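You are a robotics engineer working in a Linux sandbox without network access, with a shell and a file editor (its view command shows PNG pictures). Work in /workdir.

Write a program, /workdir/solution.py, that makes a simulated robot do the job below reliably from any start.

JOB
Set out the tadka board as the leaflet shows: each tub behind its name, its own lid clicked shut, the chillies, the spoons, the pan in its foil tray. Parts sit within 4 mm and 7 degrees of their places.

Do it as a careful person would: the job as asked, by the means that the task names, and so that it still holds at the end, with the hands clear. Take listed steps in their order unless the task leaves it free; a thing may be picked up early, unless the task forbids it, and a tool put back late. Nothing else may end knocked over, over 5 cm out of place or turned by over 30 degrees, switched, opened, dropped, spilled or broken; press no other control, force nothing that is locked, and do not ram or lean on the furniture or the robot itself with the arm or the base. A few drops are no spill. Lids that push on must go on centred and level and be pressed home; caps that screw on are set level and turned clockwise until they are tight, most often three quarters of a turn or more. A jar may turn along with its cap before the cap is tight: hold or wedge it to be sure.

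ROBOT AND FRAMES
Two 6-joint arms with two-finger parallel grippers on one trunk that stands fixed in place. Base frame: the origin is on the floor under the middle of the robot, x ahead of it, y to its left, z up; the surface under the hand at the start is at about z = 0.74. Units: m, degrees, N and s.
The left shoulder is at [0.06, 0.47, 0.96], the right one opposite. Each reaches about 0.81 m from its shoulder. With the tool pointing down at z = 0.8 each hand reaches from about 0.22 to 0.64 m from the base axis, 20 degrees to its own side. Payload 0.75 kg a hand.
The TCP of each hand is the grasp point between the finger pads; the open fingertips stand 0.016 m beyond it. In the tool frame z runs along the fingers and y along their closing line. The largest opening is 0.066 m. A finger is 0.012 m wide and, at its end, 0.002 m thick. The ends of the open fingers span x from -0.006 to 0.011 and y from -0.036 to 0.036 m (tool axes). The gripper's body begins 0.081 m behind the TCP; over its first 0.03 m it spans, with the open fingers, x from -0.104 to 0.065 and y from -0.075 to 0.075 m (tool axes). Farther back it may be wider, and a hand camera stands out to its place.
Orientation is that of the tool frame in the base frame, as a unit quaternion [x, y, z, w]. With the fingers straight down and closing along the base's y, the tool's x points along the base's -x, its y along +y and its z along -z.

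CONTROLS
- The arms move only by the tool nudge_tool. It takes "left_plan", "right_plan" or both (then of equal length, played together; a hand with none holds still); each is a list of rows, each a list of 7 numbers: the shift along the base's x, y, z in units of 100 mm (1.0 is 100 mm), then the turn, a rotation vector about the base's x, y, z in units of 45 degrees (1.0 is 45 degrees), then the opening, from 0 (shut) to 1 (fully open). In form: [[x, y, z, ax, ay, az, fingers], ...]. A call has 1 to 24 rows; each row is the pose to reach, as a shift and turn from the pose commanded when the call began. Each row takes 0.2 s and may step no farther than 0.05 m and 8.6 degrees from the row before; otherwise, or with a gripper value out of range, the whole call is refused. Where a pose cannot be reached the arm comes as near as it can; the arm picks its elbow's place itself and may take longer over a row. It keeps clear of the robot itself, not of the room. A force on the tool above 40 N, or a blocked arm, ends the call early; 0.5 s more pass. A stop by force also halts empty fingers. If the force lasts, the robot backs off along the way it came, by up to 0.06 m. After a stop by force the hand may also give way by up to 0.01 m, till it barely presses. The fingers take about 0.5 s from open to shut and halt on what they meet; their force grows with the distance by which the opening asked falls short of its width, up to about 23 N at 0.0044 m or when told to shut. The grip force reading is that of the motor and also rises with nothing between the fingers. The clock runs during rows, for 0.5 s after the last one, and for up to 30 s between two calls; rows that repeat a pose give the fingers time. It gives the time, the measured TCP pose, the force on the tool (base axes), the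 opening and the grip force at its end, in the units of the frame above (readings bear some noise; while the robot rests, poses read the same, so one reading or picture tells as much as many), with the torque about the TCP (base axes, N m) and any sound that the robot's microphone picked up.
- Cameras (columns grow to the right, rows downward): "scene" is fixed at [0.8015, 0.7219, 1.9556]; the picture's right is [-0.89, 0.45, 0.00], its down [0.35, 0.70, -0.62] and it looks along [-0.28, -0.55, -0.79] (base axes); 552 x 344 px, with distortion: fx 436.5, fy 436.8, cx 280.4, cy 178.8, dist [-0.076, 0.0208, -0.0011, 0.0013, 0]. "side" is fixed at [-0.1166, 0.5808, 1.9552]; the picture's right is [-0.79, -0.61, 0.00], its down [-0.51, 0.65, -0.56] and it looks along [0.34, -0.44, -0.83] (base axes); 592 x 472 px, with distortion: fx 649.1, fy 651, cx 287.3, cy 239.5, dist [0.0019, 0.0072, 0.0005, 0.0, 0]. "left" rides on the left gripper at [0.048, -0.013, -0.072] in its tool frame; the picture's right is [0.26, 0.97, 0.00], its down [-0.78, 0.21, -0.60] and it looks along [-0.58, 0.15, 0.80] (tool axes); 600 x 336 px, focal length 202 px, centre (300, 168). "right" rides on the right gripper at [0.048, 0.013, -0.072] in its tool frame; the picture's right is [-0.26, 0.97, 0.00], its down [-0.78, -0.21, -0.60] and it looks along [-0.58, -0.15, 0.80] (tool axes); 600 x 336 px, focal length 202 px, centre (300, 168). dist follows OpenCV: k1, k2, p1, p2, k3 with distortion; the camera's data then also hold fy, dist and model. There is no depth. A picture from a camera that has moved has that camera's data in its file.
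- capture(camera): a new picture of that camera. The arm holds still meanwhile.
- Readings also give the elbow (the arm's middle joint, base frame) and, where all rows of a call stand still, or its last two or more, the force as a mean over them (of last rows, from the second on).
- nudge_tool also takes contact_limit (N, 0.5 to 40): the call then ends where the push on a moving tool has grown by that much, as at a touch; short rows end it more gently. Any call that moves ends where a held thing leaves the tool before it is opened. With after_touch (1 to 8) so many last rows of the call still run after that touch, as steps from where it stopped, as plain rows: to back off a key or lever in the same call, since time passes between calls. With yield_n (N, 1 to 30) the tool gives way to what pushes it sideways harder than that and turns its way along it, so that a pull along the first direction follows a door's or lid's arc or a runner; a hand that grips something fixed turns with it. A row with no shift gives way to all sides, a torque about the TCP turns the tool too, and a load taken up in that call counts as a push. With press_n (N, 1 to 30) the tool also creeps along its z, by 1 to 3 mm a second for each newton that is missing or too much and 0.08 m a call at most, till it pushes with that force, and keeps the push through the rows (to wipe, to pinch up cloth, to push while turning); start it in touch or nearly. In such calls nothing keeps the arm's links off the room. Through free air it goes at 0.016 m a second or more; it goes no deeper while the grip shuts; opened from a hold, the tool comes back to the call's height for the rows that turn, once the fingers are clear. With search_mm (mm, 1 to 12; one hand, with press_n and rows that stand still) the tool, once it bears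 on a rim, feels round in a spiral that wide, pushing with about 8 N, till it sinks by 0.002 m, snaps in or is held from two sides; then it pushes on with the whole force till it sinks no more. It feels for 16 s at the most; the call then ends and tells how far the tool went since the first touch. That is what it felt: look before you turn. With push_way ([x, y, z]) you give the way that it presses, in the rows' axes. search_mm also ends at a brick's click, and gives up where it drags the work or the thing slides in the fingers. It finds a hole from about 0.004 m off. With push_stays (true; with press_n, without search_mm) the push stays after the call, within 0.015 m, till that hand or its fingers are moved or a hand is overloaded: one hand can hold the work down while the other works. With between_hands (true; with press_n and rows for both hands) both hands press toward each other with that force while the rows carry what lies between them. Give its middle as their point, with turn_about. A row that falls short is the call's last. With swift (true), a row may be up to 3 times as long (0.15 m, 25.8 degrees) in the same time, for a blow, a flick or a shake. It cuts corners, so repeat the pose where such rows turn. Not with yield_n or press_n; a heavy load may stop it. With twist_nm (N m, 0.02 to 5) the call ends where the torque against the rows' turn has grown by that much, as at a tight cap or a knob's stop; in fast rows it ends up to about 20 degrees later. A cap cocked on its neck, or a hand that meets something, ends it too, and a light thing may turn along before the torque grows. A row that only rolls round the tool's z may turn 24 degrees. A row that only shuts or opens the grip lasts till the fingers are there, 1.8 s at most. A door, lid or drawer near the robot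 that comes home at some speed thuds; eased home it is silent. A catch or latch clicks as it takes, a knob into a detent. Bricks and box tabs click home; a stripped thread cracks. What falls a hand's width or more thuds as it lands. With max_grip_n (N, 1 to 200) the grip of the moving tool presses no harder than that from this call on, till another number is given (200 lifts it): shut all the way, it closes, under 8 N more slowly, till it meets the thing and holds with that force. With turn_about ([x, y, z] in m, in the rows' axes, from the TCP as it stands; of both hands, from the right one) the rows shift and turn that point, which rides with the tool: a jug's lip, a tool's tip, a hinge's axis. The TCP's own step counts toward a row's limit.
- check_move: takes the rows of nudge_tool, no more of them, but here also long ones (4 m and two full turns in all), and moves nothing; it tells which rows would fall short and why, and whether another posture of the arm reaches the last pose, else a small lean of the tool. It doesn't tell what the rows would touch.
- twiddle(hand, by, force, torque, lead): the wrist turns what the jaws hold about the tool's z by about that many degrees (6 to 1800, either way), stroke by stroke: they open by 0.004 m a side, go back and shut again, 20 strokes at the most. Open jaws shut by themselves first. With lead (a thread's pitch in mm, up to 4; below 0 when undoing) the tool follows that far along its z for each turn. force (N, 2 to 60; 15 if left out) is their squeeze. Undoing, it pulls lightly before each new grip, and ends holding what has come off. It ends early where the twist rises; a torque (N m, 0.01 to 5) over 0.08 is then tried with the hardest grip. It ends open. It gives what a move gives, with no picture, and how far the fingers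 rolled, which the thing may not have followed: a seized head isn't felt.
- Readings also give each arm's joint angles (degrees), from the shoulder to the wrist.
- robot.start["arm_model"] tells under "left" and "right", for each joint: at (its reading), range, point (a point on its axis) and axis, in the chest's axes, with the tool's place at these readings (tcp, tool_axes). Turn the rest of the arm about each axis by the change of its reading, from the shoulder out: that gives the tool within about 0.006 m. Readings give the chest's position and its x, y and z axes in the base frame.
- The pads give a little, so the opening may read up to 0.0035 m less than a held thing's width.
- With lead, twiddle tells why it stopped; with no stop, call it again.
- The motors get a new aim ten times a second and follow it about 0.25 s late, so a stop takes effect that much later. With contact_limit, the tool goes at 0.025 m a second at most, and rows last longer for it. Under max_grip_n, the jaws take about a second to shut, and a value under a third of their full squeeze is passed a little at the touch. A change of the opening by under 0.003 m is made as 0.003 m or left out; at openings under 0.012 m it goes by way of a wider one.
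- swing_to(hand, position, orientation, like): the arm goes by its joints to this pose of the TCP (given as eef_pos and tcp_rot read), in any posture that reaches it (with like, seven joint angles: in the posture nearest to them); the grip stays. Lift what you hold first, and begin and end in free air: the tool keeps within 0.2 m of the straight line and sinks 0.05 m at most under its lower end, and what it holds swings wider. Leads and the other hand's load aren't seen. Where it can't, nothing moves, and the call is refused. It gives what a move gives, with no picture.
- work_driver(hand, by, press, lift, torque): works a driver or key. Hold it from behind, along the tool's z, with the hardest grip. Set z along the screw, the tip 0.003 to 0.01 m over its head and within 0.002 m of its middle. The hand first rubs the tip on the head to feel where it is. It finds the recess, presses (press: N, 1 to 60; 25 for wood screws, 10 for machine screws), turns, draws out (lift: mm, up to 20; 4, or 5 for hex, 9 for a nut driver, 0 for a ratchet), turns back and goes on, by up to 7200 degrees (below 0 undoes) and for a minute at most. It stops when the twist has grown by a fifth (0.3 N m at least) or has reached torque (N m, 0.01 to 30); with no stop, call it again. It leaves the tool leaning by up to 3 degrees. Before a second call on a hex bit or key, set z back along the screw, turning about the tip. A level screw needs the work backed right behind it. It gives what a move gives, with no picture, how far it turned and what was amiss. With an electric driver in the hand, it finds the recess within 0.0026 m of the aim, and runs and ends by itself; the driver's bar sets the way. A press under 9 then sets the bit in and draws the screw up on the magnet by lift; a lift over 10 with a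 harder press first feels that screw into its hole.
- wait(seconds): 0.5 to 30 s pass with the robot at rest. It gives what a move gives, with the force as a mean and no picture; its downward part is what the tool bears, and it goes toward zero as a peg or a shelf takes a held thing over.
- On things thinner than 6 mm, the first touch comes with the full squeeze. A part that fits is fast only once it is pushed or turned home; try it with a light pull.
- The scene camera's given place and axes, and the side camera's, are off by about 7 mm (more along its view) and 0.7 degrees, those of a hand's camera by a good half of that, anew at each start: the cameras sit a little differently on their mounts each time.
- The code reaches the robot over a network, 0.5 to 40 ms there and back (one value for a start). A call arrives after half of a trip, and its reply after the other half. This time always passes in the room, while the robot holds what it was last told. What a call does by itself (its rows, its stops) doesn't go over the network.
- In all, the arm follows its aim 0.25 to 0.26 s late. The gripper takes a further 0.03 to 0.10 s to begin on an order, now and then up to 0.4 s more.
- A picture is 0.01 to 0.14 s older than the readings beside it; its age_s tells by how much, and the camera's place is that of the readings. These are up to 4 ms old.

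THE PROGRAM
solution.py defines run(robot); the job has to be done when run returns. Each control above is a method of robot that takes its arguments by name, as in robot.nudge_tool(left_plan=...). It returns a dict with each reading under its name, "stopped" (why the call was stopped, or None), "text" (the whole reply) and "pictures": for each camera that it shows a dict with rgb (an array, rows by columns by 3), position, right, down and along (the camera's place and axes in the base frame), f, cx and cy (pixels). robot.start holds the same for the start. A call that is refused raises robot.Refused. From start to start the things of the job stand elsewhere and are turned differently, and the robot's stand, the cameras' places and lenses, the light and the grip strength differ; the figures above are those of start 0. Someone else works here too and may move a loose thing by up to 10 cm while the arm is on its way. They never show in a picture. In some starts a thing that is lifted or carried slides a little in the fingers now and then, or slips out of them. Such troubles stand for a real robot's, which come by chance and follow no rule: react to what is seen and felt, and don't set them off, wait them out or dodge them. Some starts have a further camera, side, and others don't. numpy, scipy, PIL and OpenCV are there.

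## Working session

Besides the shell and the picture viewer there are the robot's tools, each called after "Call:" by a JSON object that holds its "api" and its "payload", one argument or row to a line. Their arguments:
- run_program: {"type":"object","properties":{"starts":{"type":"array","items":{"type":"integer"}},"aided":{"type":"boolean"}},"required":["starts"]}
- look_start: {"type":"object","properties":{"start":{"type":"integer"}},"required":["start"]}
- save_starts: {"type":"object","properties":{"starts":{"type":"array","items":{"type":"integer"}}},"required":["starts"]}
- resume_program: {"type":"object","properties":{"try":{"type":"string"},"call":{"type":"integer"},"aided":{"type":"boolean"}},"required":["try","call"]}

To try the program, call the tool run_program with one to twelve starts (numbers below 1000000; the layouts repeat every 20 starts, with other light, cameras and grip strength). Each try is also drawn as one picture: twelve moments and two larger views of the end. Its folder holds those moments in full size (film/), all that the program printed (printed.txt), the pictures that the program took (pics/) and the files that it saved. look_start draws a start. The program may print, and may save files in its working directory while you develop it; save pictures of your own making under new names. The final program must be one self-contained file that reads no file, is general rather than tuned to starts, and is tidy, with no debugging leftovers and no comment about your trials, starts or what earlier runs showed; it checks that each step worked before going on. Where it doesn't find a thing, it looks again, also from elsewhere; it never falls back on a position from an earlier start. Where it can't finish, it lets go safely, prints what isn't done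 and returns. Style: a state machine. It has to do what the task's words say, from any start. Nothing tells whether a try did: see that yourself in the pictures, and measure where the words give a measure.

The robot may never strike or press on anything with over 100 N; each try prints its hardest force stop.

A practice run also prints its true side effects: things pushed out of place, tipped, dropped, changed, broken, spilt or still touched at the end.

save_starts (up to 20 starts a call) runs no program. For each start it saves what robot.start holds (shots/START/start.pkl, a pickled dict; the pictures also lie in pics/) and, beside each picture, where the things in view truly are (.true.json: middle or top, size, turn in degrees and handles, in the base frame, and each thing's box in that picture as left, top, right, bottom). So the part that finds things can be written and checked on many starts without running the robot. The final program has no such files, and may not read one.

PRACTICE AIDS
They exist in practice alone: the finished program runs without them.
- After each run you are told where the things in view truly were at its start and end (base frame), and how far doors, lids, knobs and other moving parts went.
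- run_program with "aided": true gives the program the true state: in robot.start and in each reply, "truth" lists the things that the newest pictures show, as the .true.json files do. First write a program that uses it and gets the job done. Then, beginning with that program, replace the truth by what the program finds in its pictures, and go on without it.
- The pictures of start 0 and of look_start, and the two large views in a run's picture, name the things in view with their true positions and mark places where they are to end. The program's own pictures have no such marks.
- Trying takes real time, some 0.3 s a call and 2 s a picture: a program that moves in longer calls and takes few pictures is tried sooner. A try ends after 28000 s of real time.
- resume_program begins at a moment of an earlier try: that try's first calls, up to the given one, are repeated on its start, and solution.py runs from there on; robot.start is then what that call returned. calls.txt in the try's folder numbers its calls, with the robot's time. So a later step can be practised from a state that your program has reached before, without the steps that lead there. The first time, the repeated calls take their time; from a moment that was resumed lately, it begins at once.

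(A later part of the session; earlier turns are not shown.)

View /workdir/view/p.png

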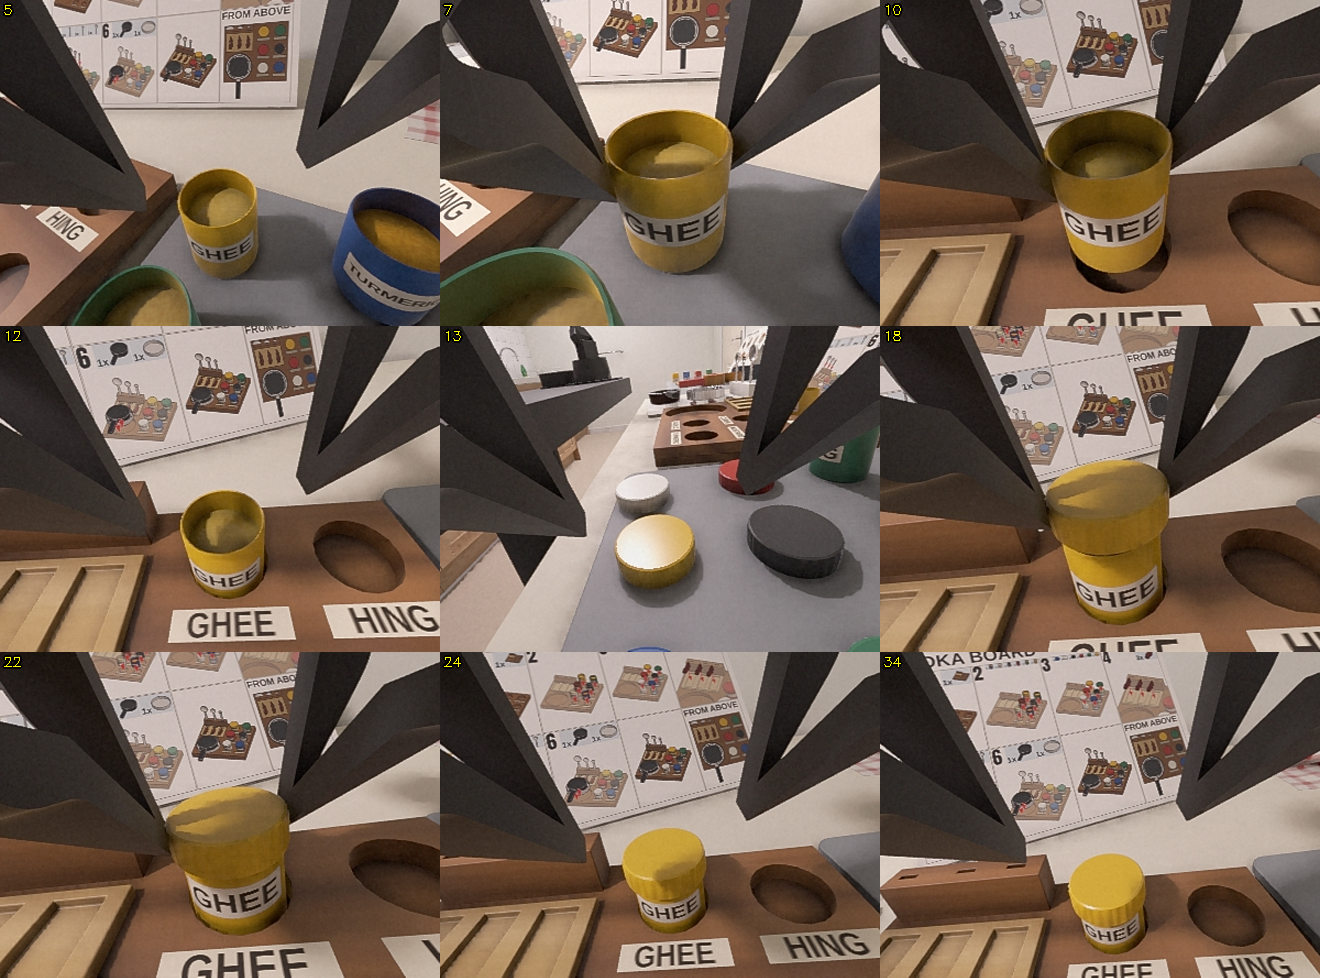

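```bash
cd /workdir
sed -i 's/^HOLE_DEPTH = 0.013/HOLE_DEPTH = 0.0138/' src/25_board.py && sed -i 's/37 \* MM - HOLE_DEPTH/38.3 * MM - HOLE_DEPTH/' src/26_things.py
cat > /tmp/e.py <<'E'
def run(robot):
    L=Lab(robot)
    try:
        L.calibrate(('left',))
        th=L.get('chilli'); a,g,k=L.plan(th,L.cal.board@th.goal,['left']); L.pick(a,th,g); tool=L.bring(a,th,k,.012)
        for h in (4,0,-4):
            a.move(tool(h*MM),stride=.006,free=False); L.state(a,f'chilli {h}',tool(0)); L.see(a,'chilli')
        L.leave(a,th,.025)
        th=L.get('large'); a,g,k=L.plan(th,L.cal.board@th.goal,['left']); L.pick(a,th,g); tool=L.bring(a,th,k,.036)
        for h in (30,26,15,4,0,-4):
            a.move(tool(h*MM),stride=.006,free=False); L.state(a,f'spoon {h}',tool(0)); L.see(a,'spoon')
        L.leave(a,th)
        th=L.get('foil'); a,g,k=L.plan(th,L.cal.board@th.goal,['left']); L.pick(a,th,g); tool=L.bring(a,th,k,.018)
        for h in (8,2,-2):
            a.move(tool(h*MM),stride=.006,free=False); L.state(a,f'foil {h}',tool(0)); L.see(a,'foil')
        L.leave(a,th); foil=th
        th=L.get('pan'); a,g,k=L.plan(th,L.cal.board@th.goal,['left'],[foil]); L.pick(a,th,g); tool=L.bring(a,th,k,.034)
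        for h in (15,6,2,-2):
            a.move(tool(h*MM),stride=.006,free=False); L.state(a,f'pan {h}',tool(0)); L.see(a,'pan')
        L.leave(a,th); L.park(a)
    finally: L.done()
E
cat exp/common.py /tmp/e.py > exp/m2.py && python3 dev/build.py exp/m2.py && python3 -c "import solution"
```

```text
(no output)
```

Call:
{"api": "run_program", "payload": {
  "starts": [0],
  "aided": true
}}

```text
start 0: the program ran to its end; ended at 152 s after 147 calls; force stops 0; side effects: none; picture: runs/012_start0/film.png
truly, at the start (base frame, m): tadka board middle [0.444, -0.033, 0.771], turned -92.0 degrees; ghee tub middle [0.54, -0.243, 0.773], turned -62.0 degrees; hing tub middle [0.477, -0.245, 0.773], turned -90.0 degrees; cumin tub middle [0.56, -0.391, 0.773], turned 8.0 degrees; mustard tub middle [0.477, -0.325, 0.773], turned -90.0 degrees; garlic tub middle [0.477, -0.405, 0.773], turned -90.0 degrees; turmeric tub middle [0.557, -0.325, 0.773], turned -90.0 degrees; large ghee spoon middle [0.573, 0.24, 0.818], turned -85.0 degrees; medium cumin spoon middle [0.561, 0.344, 0.811], turned -85.0 degrees; small hing spoon middle [0.563, 0.292, 0.806], turned -85.0 degrees; foil drip tray middle [0.455, 0.338, 0.762], turned -85.0 degrees; black tadka pan middle [0.333, 0.282, 0.77], turned -77.0 degrees; whole chilli middle [0.401, 0.198, 0.755], turned -94.0 degrees; whole chilli middle [0.453, 0.203, 0.755], turned -85.0 degrees; whole chilli middle [0.505, 0.207, 0.755], turned -76.0 degrees; yellow lid middle [0.317, -0.325, 0.755], turned 90.0 degrees
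truly, at the end (base frame, m): tadka board middle [0.444, -0.032, 0.771], turned -92.0 degrees; ghee tub middle [0.54, -0.243, 0.773], turned -62.0 degrees; hing tub middle [0.477, -0.245, 0.773], turned -90.0 degrees; cumin tub middle [0.56, -0.391, 0.773], turned 8.0 degrees; mustard tub middle [0.477, -0.325, 0.773], turned -90.0 degrees; garlic tub middle [0.477, -0.405, 0.773], turned -90.0 degrees; turmeric tub middle [0.557, -0.325, 0.773], turned -90.0 degrees; large ghee spoon middle [0.57, 0.083, 0.833], turned -92.0 degrees; medium cumin spoon middle [0.561, 0.344, 0.811], turned -85.0 degrees; small hing spoon middle [0.563, 0.292, 0.806], turned -85.0 degrees; foil drip tray middle [0.387, 0.04, 0.772], turned -91.0 degrees; black tadka pan middle [0.339, 0.04, 0.779], turned 178.0 degrees; whole chilli middle [0.503, 0.078, 0.774], turned -3.0 degrees; whole chilli middle [0.453, 0.203, 0.755], turned -85.0 degrees; whole chilli middle [0.505, 0.207, 0.755], turned -76.0 degrees; yellow lid middle [0.317, -0.325, 0.755], turned 90.0 degrees
```

```bash
cd /workdir && cat runs/012_start0/log.txt
```

```text
cal left 657 0.98
cal left 693 0.97
cal left 260 0.99
cal left 593 0.98
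plan whole chilli 0.58 left head -94 lean 30
 hover pic5 seen 44 share 0.93 [ 0.  -0.  -0.9]deg [-2.9 -4.8  0.1]mm
  down #17 t24 w31.9 g0.0 F[-2.2  0.5  2.2] [ 0.1 -0.1 -0.3]deg [ 0.2  0.5 -0.9]mm 
  shut #19 t26 w18.2 g4.1 F[-2.   1.1  1.4] [ 0.1 -0.1 -0.1]deg [ 0.6 -0.3 -1.1]mm 
  up #21 t27 w18.2 g4.3 F[-0.7 -0.4 -2.5] [-0.   0.1 -0.3]deg [-0.6 -0.5 -0.8]mm 
 held pic8 seen 21 share 0.86 [0.4 2.3 0.5]deg [ 0.6  0.  -0. ]mm board 198 0.97
 held pic9 seen 21 share 0.86 [ 0.1 -0.   0.2]deg [ 0.3  0.1 -0.3]mm board 184 0.98
  above #28 t35 w18.2 g4.2 F[ 0.8 -1.8 -2.6] [-0.1 -0.1  0.1]deg [0.2 0.5 0.4]mm 
 held pic10 seen 21 share 0.90 [-0.   0.4 -0. ]deg [-0.1  0.1 -0.1]mm board 158 0.96
  chilli 4 #31 t36 w18.2 g3.5 F[-0.4  0.9  0.7] [-0.2 -0.4  0. ]deg [ 1.  -1.3  6.7]mm 
  chilli 0 #33 t38 w18.2 g4.1 F[-0.8  1.   4.6] [-0.3 -0.5  0.2]deg [ 1.2 -0.9  3.9]mm 
  chilli -4 #35 t39 w17.9 g3.1 F[-5.8  7.2 10.2] [-0.3 -0.6 -0. ]deg [ 1.4 -1.1  3.9]mm 
  open #37 t45 w19.9 g0.1 F[-8.6  8.4 12. ]  
  back #40 t48 w65.8 g0.1 F[ 2.9 -4.  -2.1]  
 after pic15 seen 44 share 0.57 vs goal [ 0.6 -0.2 -1.9]deg [1.4 0.6 3.4]mm
plan large ghee spoon 0.69 left head 5 lean 60
 hover pic16 seen 169 share 0.88 [ 0.3  0.4 -1.6]deg [-3.4 -7.4 -0.2]mm
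  down #48 t55 w25.8 g0.0 F[-3.7  1.7  0.9] [ 0.   0.  -0.2]deg [-0.9 -0.8  0.6]mm 
  shut #50 t57 w9.8 g18.4 F[-3.2  1.6  1.6] [ 0.1  0.  -0.2]deg [-0.7 -0.9  0.6]mm 
  up #52 t58 w9.8 g18.7 F[ 1.3 -2.1 -3. ] [-0.1  0.2 -0.3]deg [-0.2 -0.8 -1.6]mm 
 held pic19 seen 46 share 1.00 [0.3 1.8 0.1]deg [ 1.3 -0.6 -1.5]mm board 0 0.0
 held pic20 seen 45 share 0.98 [0. 1. 0.]deg [ 0.7 -0.2 -1.9]mm board 0 0.0
  above #60 t64 w9.8 g18.4 F[ 2.3 -2.5 -1.3] [-0.3 -0.2  0. ]deg [-0.  -0.9  0.2]mm 
 held pic21 seen 46 share 0.96 [ 0.2 -0.3 -0.1]deg [-0.7 -0.   0.9]mm board 0 0.0
  spoon 30 #63 t66 w9.8 g18.6 F[-2.5  0.7  6.1] [ 0.2 -0.5 -0.1]deg [ 1.5 -0.1 31.7]mm 
  spoon 26 #65 t66 w9.8 g18.6 F[-0.9  0.9  9.5] [ 0.2 -0.7 -0.1]deg [ 1.8 -0.3 31.6]mm 
  spoon 15 #67 t68 w9.8 g17.9 F[-0.4  3.  14.7] [-0.  -1.7 -0.3]deg [ 4.1 -0.5 31.2]mm 
  spoon 4 #69 t70 w9.8 g18.8 F[-0.3  1.4 16.3] [-0.5 -2.7 -0.2]deg [ 8.8 -0.2 30.3]mm 
  spoon 0 #71 t72 w11.2 g20.7 F[1.3 0.3 4.5] [-0.6 -2.3 -0.1]deg [ 8.5  0.5 21.4]mm 
  spoon -4 #73 t73 w10.4 g20.1 F[ 3.  -1.7  2.5] [-0.  -0.2  0.1]deg [-0.5  1.5 -3.9]mm 
  open #75 t74 w26.3 g0.1 F[-0.3  0.8  1.8]  
  back #78 t77 w66.1 g0.0 F[ 2.7 -4.  -2.4]  
 after pic29 seen 147 share 0.97 vs goal [-0.8  0.3 -3.5]deg [-1.4  1.4 -2.5]mm
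plan foil drip tray 1.0 left head -145 lean 10
 hover pic30 seen 117 share 0.72 [-0. -0.  0.]deg [-0.3 -3.1  1. ]mm
  down #88 t97 w11.8 g0.5 F[ 0.6 -0.6  2.1] [-0.1 -0.2  0. ]deg [-0.3  0.4 -0.8]mm 
  shut #90 t99 w2.5 g6.9 F[ 0.8 -0.1  2.6] [-0.1  0.1  0.1]deg [-1.4  0.6 -2.4]mm 
  up #92 t100 w2.5 g7.6 F[ 0.3  0.5 -3.4] [-0.2 -0.5 -0.2]deg [0.8 0.4 1. ]mm 
 held pic33 seen 55 share 0.78 [0.4 0.4 0.6]deg [-2.3 -1.4 -0.8]mm board 73 0.9
 held pic34 seen 56 share 0.95 [0.  0.4 0.6]deg [-1.5 -1.3  0.6]mm board 57 0.91
  above #96 t105 w2.5 g7.5 F[-3.1  2.7  0.4] [-0.  -0.2 -0. ]deg [ 0.2 -0.7 -0.9]mm 
 held pic35 seen 62 share 0.92 [-1.  -1.4  0.1]deg [ 0.1 -0.9  3.2]mm board 51 0.92
  foil 8 #102 t109 w2.8 g7.5 F[-0.4  0.6  4.7] [ 0.   0.1 -0. ]deg [0.4 1.3 7.1]mm 
  foil 2 #104 t110 w2.8 g8.3 F[-0.7  0.6  2.9] [-0.3 -0.2  0. ]deg [ 1.2 -0.8  2.8]mm 
  foil -2 #106 t110 w2.5 g7.5 F[ 1.  -3.5  4.1] [-0.4 -0.3 -0.2]deg [ 0.8 -0.8 -0.2]mm 
  open #108 t112 w11.5 g0.0 F[ 0.9 -1.   1.9]  
  back #111 t114 w66.1 g0.0 F[ 0.3 -0.3 -2.4]  
 after pic40 seen 115 share 0.74 vs goal [ 0.3 -0.4 -0.3]deg [-0.4  2.5 -2.1]mm
plan black tadka pan 0.94 left head -77 lean 0
 hover pic41 seen 91 share 0.93 [ 0.   0.  -0.6]deg [-0.8 -5.  -0.3]mm
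  down #119 t124 w36.4 g0.1 F[-0.2 -0.6  1.5] [ 0.1  0.1 -0.1]deg [-0.7  1.2 -2.4]mm 
  shut #121 t125 w21.6 g22.8 F[ 0.8 -0.9  5. ] [ 0.1 -0.   0.1]deg [-0.6  1.3 -2.7]mm 
  up #123 t127 w21.6 g23.0 F[-0.5 -0.6 -4.1] [-0.1 -0.1 -0.1]deg [-0.9  0.8  1.2]mm 
 held pic44 seen 57 share 1.00 [0.9 0.8 0.4]deg [ 0.8 -0.6 -0.7]mm board 374 0.83
 held pic45 seen 57 share 0.95 [-0.2 -2.  -0.3]deg [-0.8 -0.5  0.8]mm board 131 0.95
  above #128 t133 w21.6 g23.1 F[-0.6  2.1 -2.5] [0.1 0.  0.2]deg [-0.4  0.4 -0.6]mm 
 held pic46 seen 57 share 0.96 [-0.1  1.1 -0.5]deg [ 1.  -1.1 -2.8]mm board 131 0.96
  pan 15 #133 t137 w21.6 g23.0 F[-0.9 -0.3  2.4] [-0.2 -0.1 -0. ]deg [ 0.2 -0.3 17.6]mm 
  pan 6 #135 t138 w21.6 g22.5 F[ 0.  -0.1  1.7] [-0.4 -0.2 -0.1]deg [ 0.  -0.6  8. ]mm 
  pan 2 #137 t139 w21.6 g22.8 F[-3.2  4.3  2.3] [-0.2 -0.2 -0.1]deg [ 0.4 -1.2  4.3]mm 
  pan -2 #139 t140 w21.6 g23.4 F[-1.7 -0.2  6.4] [-0.6 -0.3 -0.1]deg [ 0.1 -1.8  1.7]mm 
  open #141 t142 w35.6 g0.1 F[-0.2  0.1  1.9]  
  back #144 t144 w65.5 g0.2 F[ 0.2  0.  -2.2]  
 after pic52 seen 89 share 0.70 vs goal [ 0.4 -0.6 -0.8]deg [ 4.  -1.   1.4]mm
```

```bash
cd /workdir && python3 -c "
import sys; sys.path.insert(0,'dev')
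from util import *
pics('012_start0',[7,10,13,15,16,21,24,26,29,35,46,52],crop=(100,40,500,336),k=1.0,cols=4)
L=pickle.load(open('runs/012_start0/log.pkl','rb'))
for i in (37,71,90): print([l for l in L[i][2]['text'].split('\n') if not l.startswith(('right','chest','left_'))], L[i][2]['time']-L[i-2][2]['time'])
"; cat runs/012_start0/calls.txt | sed -n '35,40p'
```

```text
['time: 44.8', "left joints allow a turn about the tool's z of: [250.0, -90.0]"] 5.799999999999997
['time: 71.5', "left joints allow a turn about the tool's z of: [290.0, -50.0]"] 1.9000000000000057
['time: 98.6', "left joints allow a turn about the tool's z of: [30.0, -310.0]"] 1.5999999999999943
35 39.0 s nudge_tool
36 39.0 s capture
37 44.8 s nudge_tool
38 44.8 s capture
39 46.9 s nudge_tool
40 48.2 s nudge_tool
```

View /workdir/view/p.png

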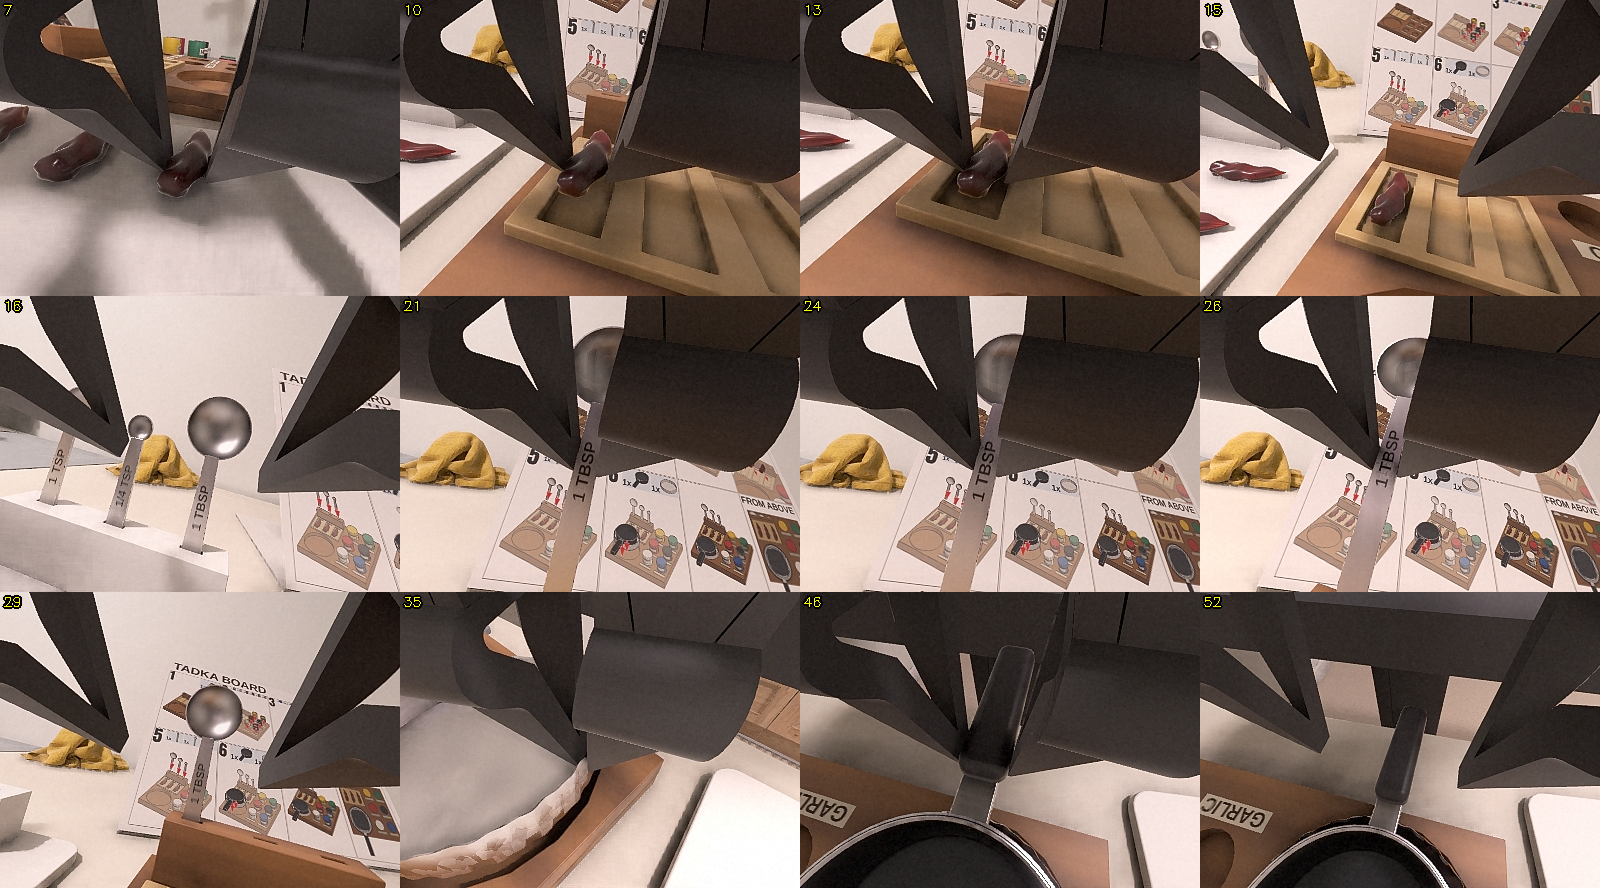

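```bash
cd /workdir
cat > dev/h1.py <<'E'
from util import *
run='012_start0'; V=views(run); rec,cal=load_cal(run); ims=[]
th=Pan('p'); B=cal.board; goal=B@pose((*RECESS,-.0128),rot_z(-math.pi/2))
for n in (41,44,46,52):
    v=V[n-1]; g=truth_pose([t for t in shot_truth(0) if 'pan' in t['name']][0]) if n==41 else None
    if n==41: f=fit_thing(th,g,[v],[],search=20); P=f.place; held=inverse(V[42].tool)@P
    elif n==52: f=fit_outline([v],th.shape,shifted(goal,B[:3,0]*.004),spread([0,0,.1],[.004,.004,.0003]),search=10); P=f.place; print(twist_between(inverse(B)@goal,inverse(B)@P)/np.r_[[DEG]*3,[MM]*3])
    else: P=v.tool@held
    im=canvas(v,1.3,.6); o=th.shape(apply(inverse(P),v.eye)).placed(P); o=o[v.sees(o.points)]; dots(im,v.project(o.points),1.3); ims.append(upright(im))
sheet('p',ims,2)
E
cd dev && python3 h1.py
```

```text
[ 0.   -0.   -0.79  3.77 -1.36 -0.04]
```

View /workdir/view/p.png

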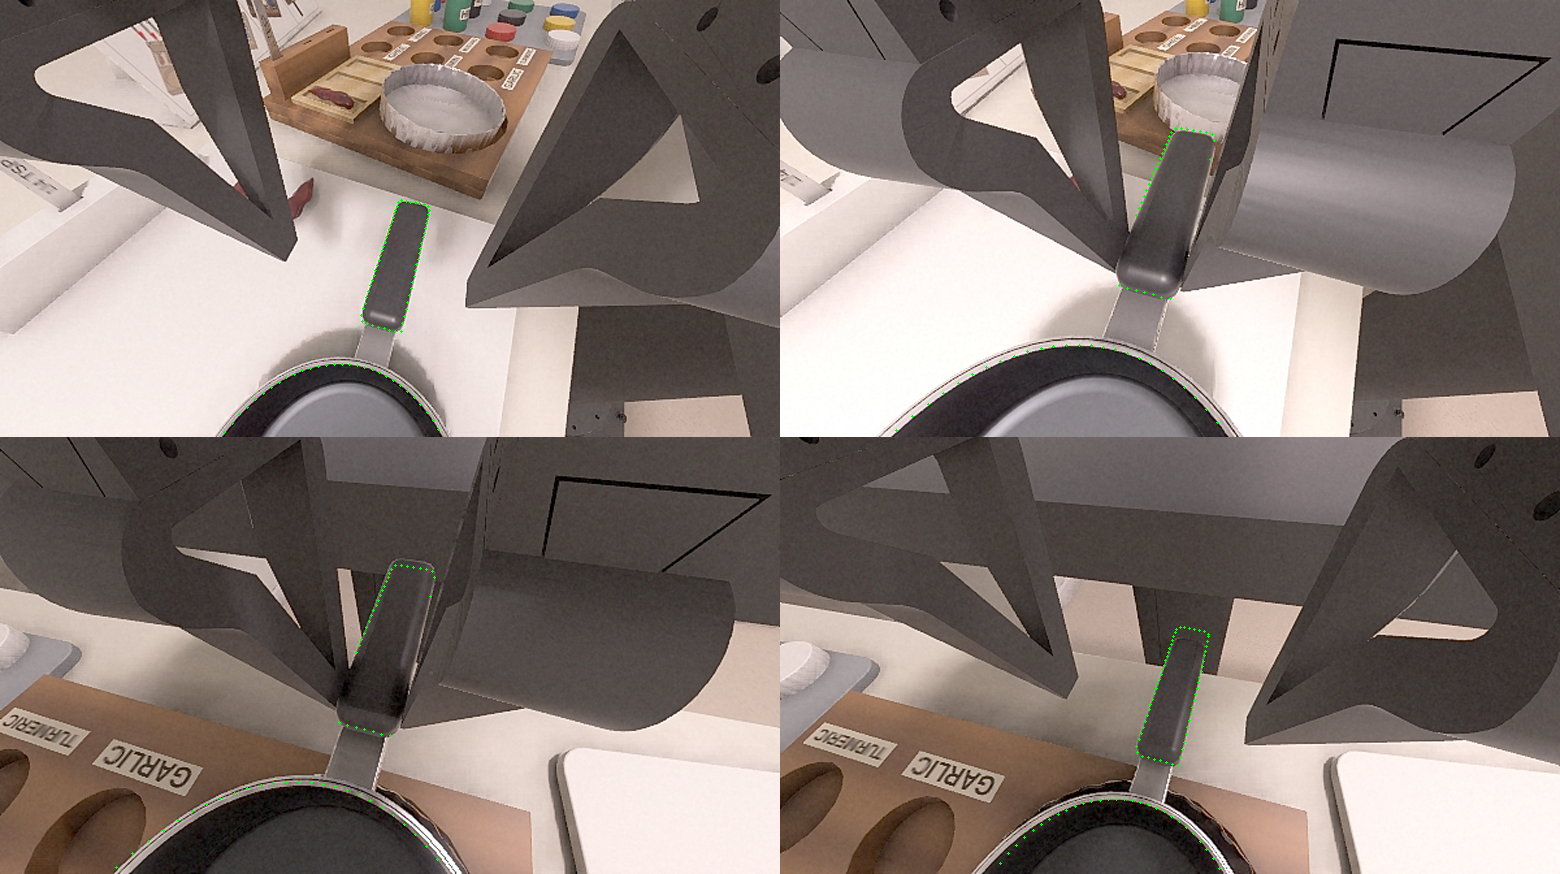

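```bash
cd /workdir && cp -r src src_v2 && python3 - <<'E'
import re
def sub(p,*pairs):
    p='/workdir/src/'+p; s=open(p).read()
    for a,b in pairs:
        assert a in s,(p,a); s=s.replace(a,b)
    open(p,'w').write(s)
sub('10_geometry.py',('import itertools\nimport math\nfrom dataclasses import dataclass, field\n','''"""Sets out the tadka board: tubs, lids, chillies, spoons, then the foil tray and the pan.

Everything is found with the hand cameras, which also keep the soft arms calibrated against the
board. The state machine in Job takes one part at a time through find, plan, approach, grasp, carry,
set down, press and check, and goes back as far as needed whenever a step has not worked.
"""
import enum
import itertools
import math
from dataclasses import dataclass, field
'''),
('''def twisted(matrix''','''def raised(matrices, height):
    return pose(height * UP) @ matrices


def backed(tools, distance):
    return tools @ pose(-distance * UP)


def spun(matrix, angle, centre):
    """The pose turned about the vertical through the centre."""
    return twisted(matrix, np.r_[angle * UP, 0, 0, 0], centre)


def twisted(matrix'''))
sub('20_vision.py',('''    def __init__(self, picture, camera):
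        self.rgb''','''    def __init__(self, picture, camera, hand=None, q=None):
        self.camera, self.hand, self.q = camera, hand, q
        self.rgb'''),("        self.free[2:-2, 2:-2] = 1\n        self.camera = camera\n","        self.free[2:-2, 2:-2] = 1\n"))
sub('25_board.py',('BOARD_SIZE = (0.29, 0.26, 0.026)\nBOARD_TOP = TABLE + BOARD_SIZE[2]\n','BOARD_TOP = 0.766\n'),
('WELL_RADIUS = 0.0224\n','''SPICES = {"yellow": "ghee", "green": "hing", "red": "cumin",
          "black": "mustard", "white": "garlic", "blue": "turmeric"}
WELL_RADIUS = 0.0224
'''),('TRAY_TOP = 0.0062\n','TRAY_TOP, TRAY_FLOOR = 0.0062, 0.002\n'),('RAIL_TOP = 0.036\n','RAIL_TOP, SLOT_FLOOR = 0.036, 0.002\n'))
sub('30_arm.py',('''    def learn(self, hand, q, view, fit, mount_only=False):
        """Takes in the board, or the hand's own fingers, as fitted in a view."""
        carry = lever(view.eye - fit.centre)
        noise = 2 * carry @ fit.covariance @ carry.T + spread(0.08 * DEG, 0.3 * MM)
        if mount_only:
''','''    def learn(self, view, fit, mount_only=False):
        """Takes in the board, or the hand's own fingers, as fitted in a view."""
        hand, q, carry = view.hand, view.q, lever(view.eye - fit.centre)
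        noise = 2 * carry @ fit.covariance @ carry.T + spread(0.08 * DEG, 0.3 * MM)
        if not mount_only:
            miss = twist_between(self.camera(hand, q), self.board @ inverse(fit.place) @ view.camera)
            if miss @ np.linalg.solve(self.doubt(hand, q) + noise, miss) > 60:
                self.loosen_board(norm(miss[3:]) + 0.15 * norm(miss[:3]))
        else:
'''),
('''    def picture(self):
        picture = self.robot.capture(camera=self.hand)["pictures"][self.hand]
        return View(picture, self.calibration.camera(self.hand, self.q))
''','''    def picture(self):
        return self.robot.capture(camera=self.hand)["pictures"][self.hand]

    def view(self, picture, q):
        """A picture that was taken at these joint angles, with the fingers left out."""
        view = View(picture, self.calibration.camera(self.hand, q), self.hand, q)
        cover_fingers(view, self.calibration.tool(self.hand, q), self.width)
        return view

    def calibrate_mount(self, pictures):
        view, fit = fit_fingers(pictures, self.calibration.mounts[self.hand])
        view.hand, view.q = self.hand, self.q
        if fit.share > 0.6:
            self.calibration.learn(view, fit, mount_only=True)
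'''),
('''    def set_opening(self''','''    def push_down(self, contact, force):
        """Presses straight down with about this force where the tool, at the pose `contact`, is borne."""
        q = self.joints(contact)
        bend = -force * forward(self.hand, q)[1][5] / self.servo.STIFFNESS
        aim = self.servo.aim_for(q + bend, bend)
        return self.send([blend(self.servo.aim, aim, 0.5), aim])

    def relax(self):
        """Asks for the pose that the tool has, so that it stops pushing on what it touches."""
        return self.send([self.servo.aim_for(self.q, np.zeros(6))])

    def set_opening(self'''),
('''    STILL = 0.1 * DEG
''','''    STILL = 0.1 * DEG
    STIFFNESS = np.array([43.0, 265.0, 227.0, 10.0, 37.0, 10.0])
'''))
E
cat > src/26_things.py <<'E'


# ----------------------------------------------------------------------------------------------
# The things. Each has its frame in the middle of its foot, with z up as it stands in its place.
# ----------------------------------------------------------------------------------------------
ALL_ROUND = range(0, 360, 15)
LEANS = (-30, -15, 0, 10, 20, 30, 40)


def rings(*profile, count=48):
    """The cloud of a round body, from pairs of radius and height in mm."""
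    around = bearings(np.arange(count) * 2 * math.pi / count)
    return np.vstack([(radius * around + height * UP) * MM for radius, height in profile])


def pod(*stations):
    """A cloud of oval rings across x, from their x, y, half width and half height in mm."""
    angles = np.arange(16) * math.pi / 8
    return np.vstack([np.c_[np.full(16, x), y + wide * np.cos(angles), 6 + high * np.sin(angles)]
                      for x, y, wide, high in stations]) * MM


def solid_round(cloud):
    """The upright cylinder or the box that holds the cloud."""
    low, high = cloud.min(0), cloud.max(0)
    upright = low[2] == 0 and np.hypot(cloud[:, 0], cloud[:, 1]).max() < high[0] + 0.1 * MM
    return Solid(pose((low + high) / 2 * (1, 1, 0) + low * UP), high - low, upright)


@dataclass
class Grasp:
    """The tool's pose in a thing's frame, and how little that way of taking it is liked."""
    tool: np.ndarray
    cost: float = 0.0


def pinches(point, headings, leans=LEANS, best_lean=15, depth=0.0, cost=0.0):
    """Grasps of a point; lengths are in mm and angles in degrees."""
    return [Grasp(pinch(np.array(point) * MM, heading * DEG, lean * DEG, depth * MM),
                  cost + ((lean - best_lean) / 50) ** 2) for heading in headings for lean in leans]


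@dataclass
class Rest:
    """A way to lie: the pose over a point of the support, the yaws to try, and the likely supports."""
    attitude: np.ndarray
    yaws: int
    heights: tuple = (MAT_TOP, TABLE, BOARD_TOP)
    period: float = 2 * math.pi
    hidden: float = -1.0


class Thing:
    """Something to be seen and kept clear of. `place` is its pose, or None while that is unknown."""
    clouds = ()                                 # its convex pieces
    paint, step, spacing = PLAIN, EITHER, 3 * MM
    rests = (Rest(np.eye(4), 1),)
    typical_eye = UP                            # whence its outline is typical
    grain = 4 * MM                              # the step of a search for it
    leeway = spread([0, 0, 8 * DEG], [4 * MM, 4 * MM, 1.5 * MM])
    least_share = 0.5

    def __init__(self, name):
        self.name, self.place, self.last_seen = name, None, None
        self.body = [solid_round(cloud) for cloud in self.clouds]
        self.points = np.vstack(self.clouds)
        low, high = self.points.min(0), self.points.max(0)
        self.middle, self.reach = (low + high) / 2, norm(high - low) / 2

    @property
    def centre(self):
        return apply(self.place, self.middle)

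    def shape(self, eye):
        return Outline(self.paint).silhouette(self.clouds, eye, self.spacing, self.step)

    def accepts(self, fit):
        return fit.matched > self.least_share * (fit.seen + 10) and fit.painted > 0.35

    def solids(self):
        return [] if self.place is None else [solid.placed(self.place) for solid in self.body]

    def lose(self):
        if self.place is not None:
            self.place, self.last_seen = None, self.centre


class Board(Thing):
    """It is taken by the walls between its holes and its edges."""
    clouds = (lattice((-145, 145), (-130, 130), (-26, 0)), lattice((-135.4, -10.8), (11, 93), (0, 6.2)),
              lattice((-135.3, -10.9), (103, 124.8), (0, 36)))
    rests = (Rest(np.eye(4), 60, (BOARD_TOP,)),)
    grain = 10 * MM
    leeway = spread([3 * DEG, 3 * DEG, 5 * DEG], 10 * MM)
    least_share = 0.6
    grasps = [grasp for point, heading in (((-140.5, -60, -7), 90), ((-73, -126.5, -7), 0),
                                           *(((138.7, y, -7), 90) for y in (-68, 12, 92)),
                                           *(((x, 122.2, -7), 0) for x in (38, 110)))
              for grasp in pinches(point, (heading, heading + 180))]
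    gape = 30 * MM

    def shape(self, eye):
        return board_shape(eye)


class Mat(Thing):
    clouds = (lattice((-160, 160), (-125, 125), (0, 9)),)
    rests = (Rest(np.eye(4), 120, (TABLE,), math.pi),)

    def shape(self, eye):
        return Outline(PALE).rectangle(-0.16, 0.16, -0.125, 0.125, 9 * MM, 8 * MM)


class Holder(Thing):
    clouds = (lattice((-75, 75), (-13, 13), (0, 36)),)
    rests = (Rest(np.eye(4), 60, (MAT_TOP, TABLE), math.pi),)

    def shape(self, eye):
        outline = Outline(PALE).rectangle(-0.075, 0.075, -0.013, 0.013, 36 * MM, self.spacing)
        foot = Outline().rectangle(-0.075, 0.075, -0.013, 0.013, 0, self.spacing)
        facing = ((foot.points - eye) * foot.inward).sum(1) > 0.01
        return outline.add(foot.points[facing], foot.along[facing], foot.inward[facing])


class Part(Thing):
    """A thing that goes on the board: `goal` is its place in the board's frame, `base` what it needs there."""
    grasps = ()
    girth, gape, squeeze = 0.0, 0.0, 12.0       # its width in the grip, the opening round it, the force
    socket = HOLE_DEPTH                         # how deep it goes into its place
    drop = -2 * MM                              # how far above its place the hand aims to let go
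    any_yaw = False
    tolerance = 2.6 * MM

    def __init__(self, name, goal, base=None):
        super().__init__(name)
        self.goal, self.base = goal, base
        self.done = False

    def miss(self, board):
        """How far it is from its goal: sideways, upward and by turn."""
        twist = twist_between(self.goal, inverse(board) @ self.place)
        return norm(twist[3:5]), twist[5], tilt_of(self.place) if self.any_yaw else norm(twist[:3])


class RoundPart(Part):
    typical_eye = np.array([0.13, 0.0, 0.2])
    leeway = spread(0, [4 * MM, 4 * MM, 1.5 * MM])
    any_yaw = True


class Tub(RoundPart):
    """Its label faces -y. `doubt` tells by how much the label's bearing may be off."""
    clouds = (rings((18.6, 0), (20.1, 0.7), (20.75, 2.3), (20.75, 47.7)),)
    step = RISES
    least_share = 0.42
    grasps = [grasp for heading in ALL_ROUND
              for grasp in pinches((0, 0, 31), [heading], LEANS, 25, 6, wrap((heading - 90) * DEG) ** 2 / 6)]
    girth, gape, squeeze = 41 * MM, 52 * MM, 12.0
    any_yaw = False
    tolerance = 3.5 * MM

    def __init__(self, colour):
        super().__init__(f"{SPICES[colour]} tub", pose((*WELLS[colour], -HOLE_DEPTH)))
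        self.colour, self.paint, self.doubt = colour, PAINTS[colour], math.pi

    def read_label(self, place, views, solids):
        """The place turned about its axis so that the label lies as seen, and the doubt left."""
        half, clear = {"white": (51, 0.3), "black": (57, 1.2)}.get(self.colour, (57, 0.6))
        outward = bearings(np.arange(360) * DEG - math.pi / 2)
        heights = np.array([11, 14.5, 37, 40.5, 20, 22, 24, 26, 28, 30, 32]) * MM
        wall = apply(place, 20.75 * MM * outward[:, None] + heights[:, None] * UP)
        votes = np.zeros(360)
        for view in views:
            sight = view.eye - wall[:, 7]
            facing = (unit(sight) * (outward @ place[:3, :3].T)).sum(1)
            seen = view.sees(wall.reshape(-1, 3), solids, 0.0).reshape(360, -1)
            levels = np.log(view.sample(view.rgb, view.project(wall)) + 14) @ self.paint.channel
            bare = np.where(seen[:, :4], levels[:, :4], -np.inf).reshape(360, 2, 2).max(2)
            bare = np.where(np.isfinite(bare), bare, np.inf).min(1)
            usable = (facing > 0.3) & seen[:, 5:-1].all(1) & np.isfinite(bare)
            marks = np.clip((bare - np.where(seen[:, 4:], levels[:, 4:], 9).min(1)) / clear, 0, 1) * usable
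            marks = grey_closing(marks, 13, mode="wrap")
            votes += (marks - 0.5) * usable * facing * (0.1 / norm(sight[0])) ** 2
        scores = uniform_filter1d(votes, 2 * half + 1, mode="wrap") * (2 * half + 1)
        near = np.flatnonzero(scores > scores.max() - 0.15) * DEG
        offsets = wrap(near - scores.argmax() * DEG)
        turn = scores.argmax() * DEG + (offsets.max() + offsets.min()) / 2
        doubt = max(np.ptp(offsets) / 2, 0 if scores.max() > 0.5 else 30 * DEG)
        return place @ pose(rotation=rot_z(turn)), doubt


class Lid(RoundPart):
    HEIGHT = 12.8 * MM
    SEAT = 38.3 * MM
    clouds = (rings((23.7, 0), (23.7, 11.6), (23.3, 12.4), (22.5, 12.8)),)
    step, spacing = RISES, 2.5 * MM
    grasps = pinches((0, 0, 5.5), ALL_ROUND)
    girth, gape, squeeze = 46.5 * MM, 58 * MM, 12.0
    socket, drop = 9.5 * MM, -1 * MM
    tolerance = 3.8 * MM

    def __init__(self, tub):
        super().__init__(f"{tub.colour} lid", raised(tub.goal, self.SEAT), tub)
        self.paint = tub.paint
        self.shut = False


class Chilli(Part):
    """Its tip points along +x."""
    clouds = (pod((-29.5, 3.4, 1.8, 1.7), (-28, 3.1, 5, 3.8), (-19, 1.1, 7.3, 4.8)),
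              pod((-21, 1.2, 6.7, 4.5), (-12, 0.2, 9.6, 5.2), (-6, -0.5, 8.1, 5.2), (-1, -0.7, 5.8, 5)),
              pod((-3, -0.7, 5.8, 5), (8, -0.2, 8, 5), (18, 0.9, 5.3, 4.1), (30, 2.8, 0.9, 0.4)))
    paint, step, spacing = PAINTS["maroon"], RISES, 2.2 * MM
    rests = (Rest(np.eye(4), 24),)
    grasps = pinches((-10, 0, 5), (0, 180))
    girth, gape, squeeze = 18.2 * MM, 30 * MM, 4.0
    socket, drop = TRAY_TOP - TRAY_FLOOR, 1.5 * MM

    def __init__(self, name, groove):
        super().__init__(name, pose((groove, GROOVE_Y, TRAY_FLOOR), rot_z(math.pi / 2)))


class Spoon(Part):
    """Its hollow faces -y. It is taken by the edges of its handle."""
    spacing = 2.2 * MM
    typical_eye = np.array([0.0, -1.0, 0.1])
    leeway = spread([1.5 * DEG, 1.5 * DEG, 5 * DEG], [4 * MM, 4 * MM, 1.5 * MM])
    grasps = (pinches((0, 0, 53), [90], (30, 37, 45, 55, 65), 35, 4)
              + pinches((0, 0, 66), [90], (30, 37, 45, 55, 65, 80, 95, 110, 125), 35, 4, 0.15))
    girth, gape, squeeze = 10 * MM, 24 * MM, 30.0
    socket, drop = RAIL_TOP - SLOT_FLOOR, -1 * MM
    tolerance = 3.5 * MM

    def __init__(self, name, slot, length, radius, depth):
        self.bowl = pose((0, -0.7 * MM, (length - radius) * MM), rot_x(-math.pi / 2))
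        self.radius = radius * MM
        cap = rings(*[(radius * math.cos(a), depth * math.sin(a)) for a in np.arange(5) * 21 * DEG], count=24)
        handle = [lattice((-half, half), (-1, 1), [z])
                  for half, z in ((5.8, 0), (6, 33), (4.2, length - 2 * radius + 1))]
        self.clouds = (np.vstack(handle), apply(self.bowl, cap))
        standing = Rest(pose((0, 0, 4 * MM), rot_z(math.pi)), 6, (MAT_TOP,), math.pi, hidden=36 * MM)
        face_up = pose((0, 0, 1 * MM), rot_x(math.atan2(depth - 1.7, length - radius) - math.pi / 2))
        face_down = pose((0, 0, 1.7 * MM), rot_z(math.pi) @ rot_x(math.pi / 2))
        self.rests = (standing, *(Rest(shifted(attitude, [0, -self.bowl[2, 3], 0]), 48)
                                  for attitude in (face_up, face_down)))
        super().__init__(name, pose((slot, SLOT_Y, SLOT_FLOOR)))

    def shape(self, eye):
        count = round(5 * self.radius / self.spacing) if eye[1] < 0 else 0
        hollow = Outline(Paint(contrast=0.08)).arc((0, 0, 0), self.radius, count, FALLS).placed(self.bowl)
        return hollow.silhouette(self.clouds, eye, self.spacing)


class Foil(RoundPart):
    """It is taken by its wall, gently."""
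    clouds = (rings((60.5, 0), (60.5, 27)),)
    grasps = [Grasp(spun(grasp.tool, turn * DEG, np.zeros(3)), grasp.cost)
              for turn in ALL_ROUND for grasp in pinches((60, 0, 18.5), (-90, 90))]
    girth, gape, squeeze = 2.5 * MM, 14 * MM, 4.0
    tolerance = 3.3 * MM

    def __init__(self):
        super().__init__("foil tray", pose((*RECESS, -HOLE_DEPTH)))

    def shape(self, eye):
        outline = Outline(PALE).arc((0, 0, 27.5 * MM), 60.6 * MM, 96)
        toward = math.atan2(eye[1], eye[0])
        outline.arc((0, 0, 1.5 * MM), 59.6 * MM, 30, middle=toward + math.pi, span=2.4)
        if math.hypot(eye[0], eye[1]) > 0.08:
            outline.arc((0, 0, 0), 59.6 * MM, 16, middle=toward, span=1.3)
        return outline


class Pan(Part):
    """Its handle points along +x."""
    clouds = (rings((47, 0), (53, 8), (53, 37)),
              np.vstack([lattice((70, 146), (-8.2, 8.2), (31, 43)), lattice((70, 146), (-10.2, 10.2), (33, 41))]))
    rests = (Rest(np.eye(4), 36),)
    grain = 6 * MM
    grasps = pinches((80, 0, 35), (0, 180), depth=3)
    girth, gape, squeeze = 21.5 * MM, 36 * MM, 30.0
    socket = 27 * MM
    tolerance = 2.3 * MM

    def __init__(self, foil):
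        super().__init__("pan", raised(foil.goal, 1 * MM) @ pose(rotation=rot_z(-math.pi / 2)), foil)

    def shape(self, eye):
        rim = Outline().arc((0, 0, 36.7 * MM), 50.4 * MM, 90, FALLS)
        return rim.silhouette(self.clouds[1:], eye, self.spacing, FALLS)
E
python3 - <<'E'
def sub(p,*pairs):
    p='/workdir/'+p; s=open(p).read()
    for a,b in pairs:
        assert a in s,(p,a); s=s.replace(a,b)
    open(p,'w').write(s)
s=open('/workdir/src/40_find.py').read()
s=s[:s.index('def fit_thing')]+'''def fit_thing(thing, guess, views, solids, search=0, leeway=None):
    """Fits a thing that rests about as guessed."""
    views = views_of(thing, guess, views, solids, 5)
    if not views:
        return Fit(guess, guess[:3, 3])
    return fit_outline(views, thing.shape, guess, thing.leeway if leeway is None else leeway,
                       apply(guess, thing.middle), search, solids, tries=2)


def find(thing, views, solids, area):
    """The fit of the thing if the views show it in this area, else None."""
    for rest in thing.rests:
        for height in rest.heights:
            fits = []
            for guess in likely_places(thing, views, solids, rest, height, area, 6):
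                socket = [Solid(pose(guess[:3, 3]), (0.03, 0.03, rest.hidden))] if rest.hidden > 0 else []
                fits.append(fit_thing(thing, guess, views, solids + socket, 12 if thing.grain > 8 * MM else 0))
            fits.sort(key=lambda fit: -fit.matched / (fit.seen + 60) * min(1, 2 * fit.painted))
            if fits and thing.accepts(fits[0]):
                return fits[0]
    return None
'''
open('/workdir/src/40_find.py','w').write(s)
s=open('/workdir/dev/util.py').read()
i=s.index('def make(name)'); j=s.index('def truth_pose')
s=s[:i]+'''def make(name):
    if 'tub' in name: return Tub(COL[name.split()[0]])
    if 'lid' in name: return Lid(Tub(name.split()[0]))
    if 'chilli' in name: return Chilli(name,GROOVES[0])
    if 'spoon' in name: return Spoon(name,*dict(large=(SLOTS[0],129.7,20.7,15),medium=(SLOTS[1],117.6,14.4,10.3),small=(SLOTS[2],106.2,9,6))[name.split()[0]])
    if 'foil' in name: return Foil()
    if 'pan' in name: return Pan(Foil())
'''+s[j:]
s=s.replace("v=View(c[2],cal.camera(r[1],r[2])); v.tool","v=View(c[2],cal.camera(r[1],r[2]),r[1],r[2]); v.tool")
open('/workdir/dev/util.py','w').write(s)
E
cat > dev/b1.py <<'E'
from util import *
for run in [os.path.basename(r) for r in sorted(glob.glob('/workdir/runs/010_*'))]:
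    s=int(run.split('start')[1])%20; rec,cal0=load_cal(run); L=pickle.load(open(f'/workdir/runs/{run}/log.pkl','rb')); cal=Calibration(L[0][2]); C=list(captures(run)); out=[]
    for k in (0,1,2,3,4,6):
        r,c=rec[k],C[k]; h,q,w=r[1:4]; cal.state[:]=0; cal.state[12:18]=cal0.state[12:18]; cal.state[30:36]=cal0.state[30:36]
        v=View(c[2],cal.camera(h,q)); cover_fingers(v,cal.tool(h,q),w); t0=time.time()
        f=find(Board('b'),[v],[],TABLE_AREA)
        if f: d=twist_between(board_truth(shot_truth(s)),f.place); out.append(f"{f.share:.2f}/{f.seen} {norm(d[3:])/MM:.0f}mm {norm(d[:3])/DEG:.0f}d")
        else: out.append('none')
    print(run,' | '.join(out),f'{time.time()-t0:.1f}s')
E
cd dev && python3 b1.py
```

```text
010_start10 0.95/746 4mm 4d | 0.96/589 3mm 4d | 0.98/415 8mm 5d | 0.96/631 4mm 5d | none | none 0.3s
010_start13 0.92/665 9mm 4d | 0.95/694 4mm 4d | 0.97/322 10mm 5d | 0.97/554 2mm 5d | 0.94/330 16mm 5d | none 0.4s
010_start14 0.92/698 13mm 5d | 0.97/690 8mm 5d | 1.00/294 19mm 5d | 0.97/685 15mm 5d | none | none 0.5s
010_start15 0.68/580 24mm 3d | 0.95/650 22mm 5d | none | none | none | none 0.3s
010_start17 0.95/667 5mm 2d | 0.96/647 3mm 2d | 0.99/311 7mm 2d | 0.99/530 1mm 2d | 0.97/221 11mm 2d | none 0.3s
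010_start19 0.90/681 4mm 7d | 0.91/575 5mm 7d | 0.95/288 12mm 7d | 0.95/517 13mm 8d | none | none 0.3s
010_start29 0.98/599 26mm 5d | 0.97/668 16mm 5d | none | 0.98/559 9mm 4d | 0.96/234 33mm 5d | none 0.4s
010_start6 0.91/777 10mm 3d | 0.92/759 8mm 2d | none | 0.89/630 6mm 2d | 0.95/241 10mm 2d | none 0.3s
```

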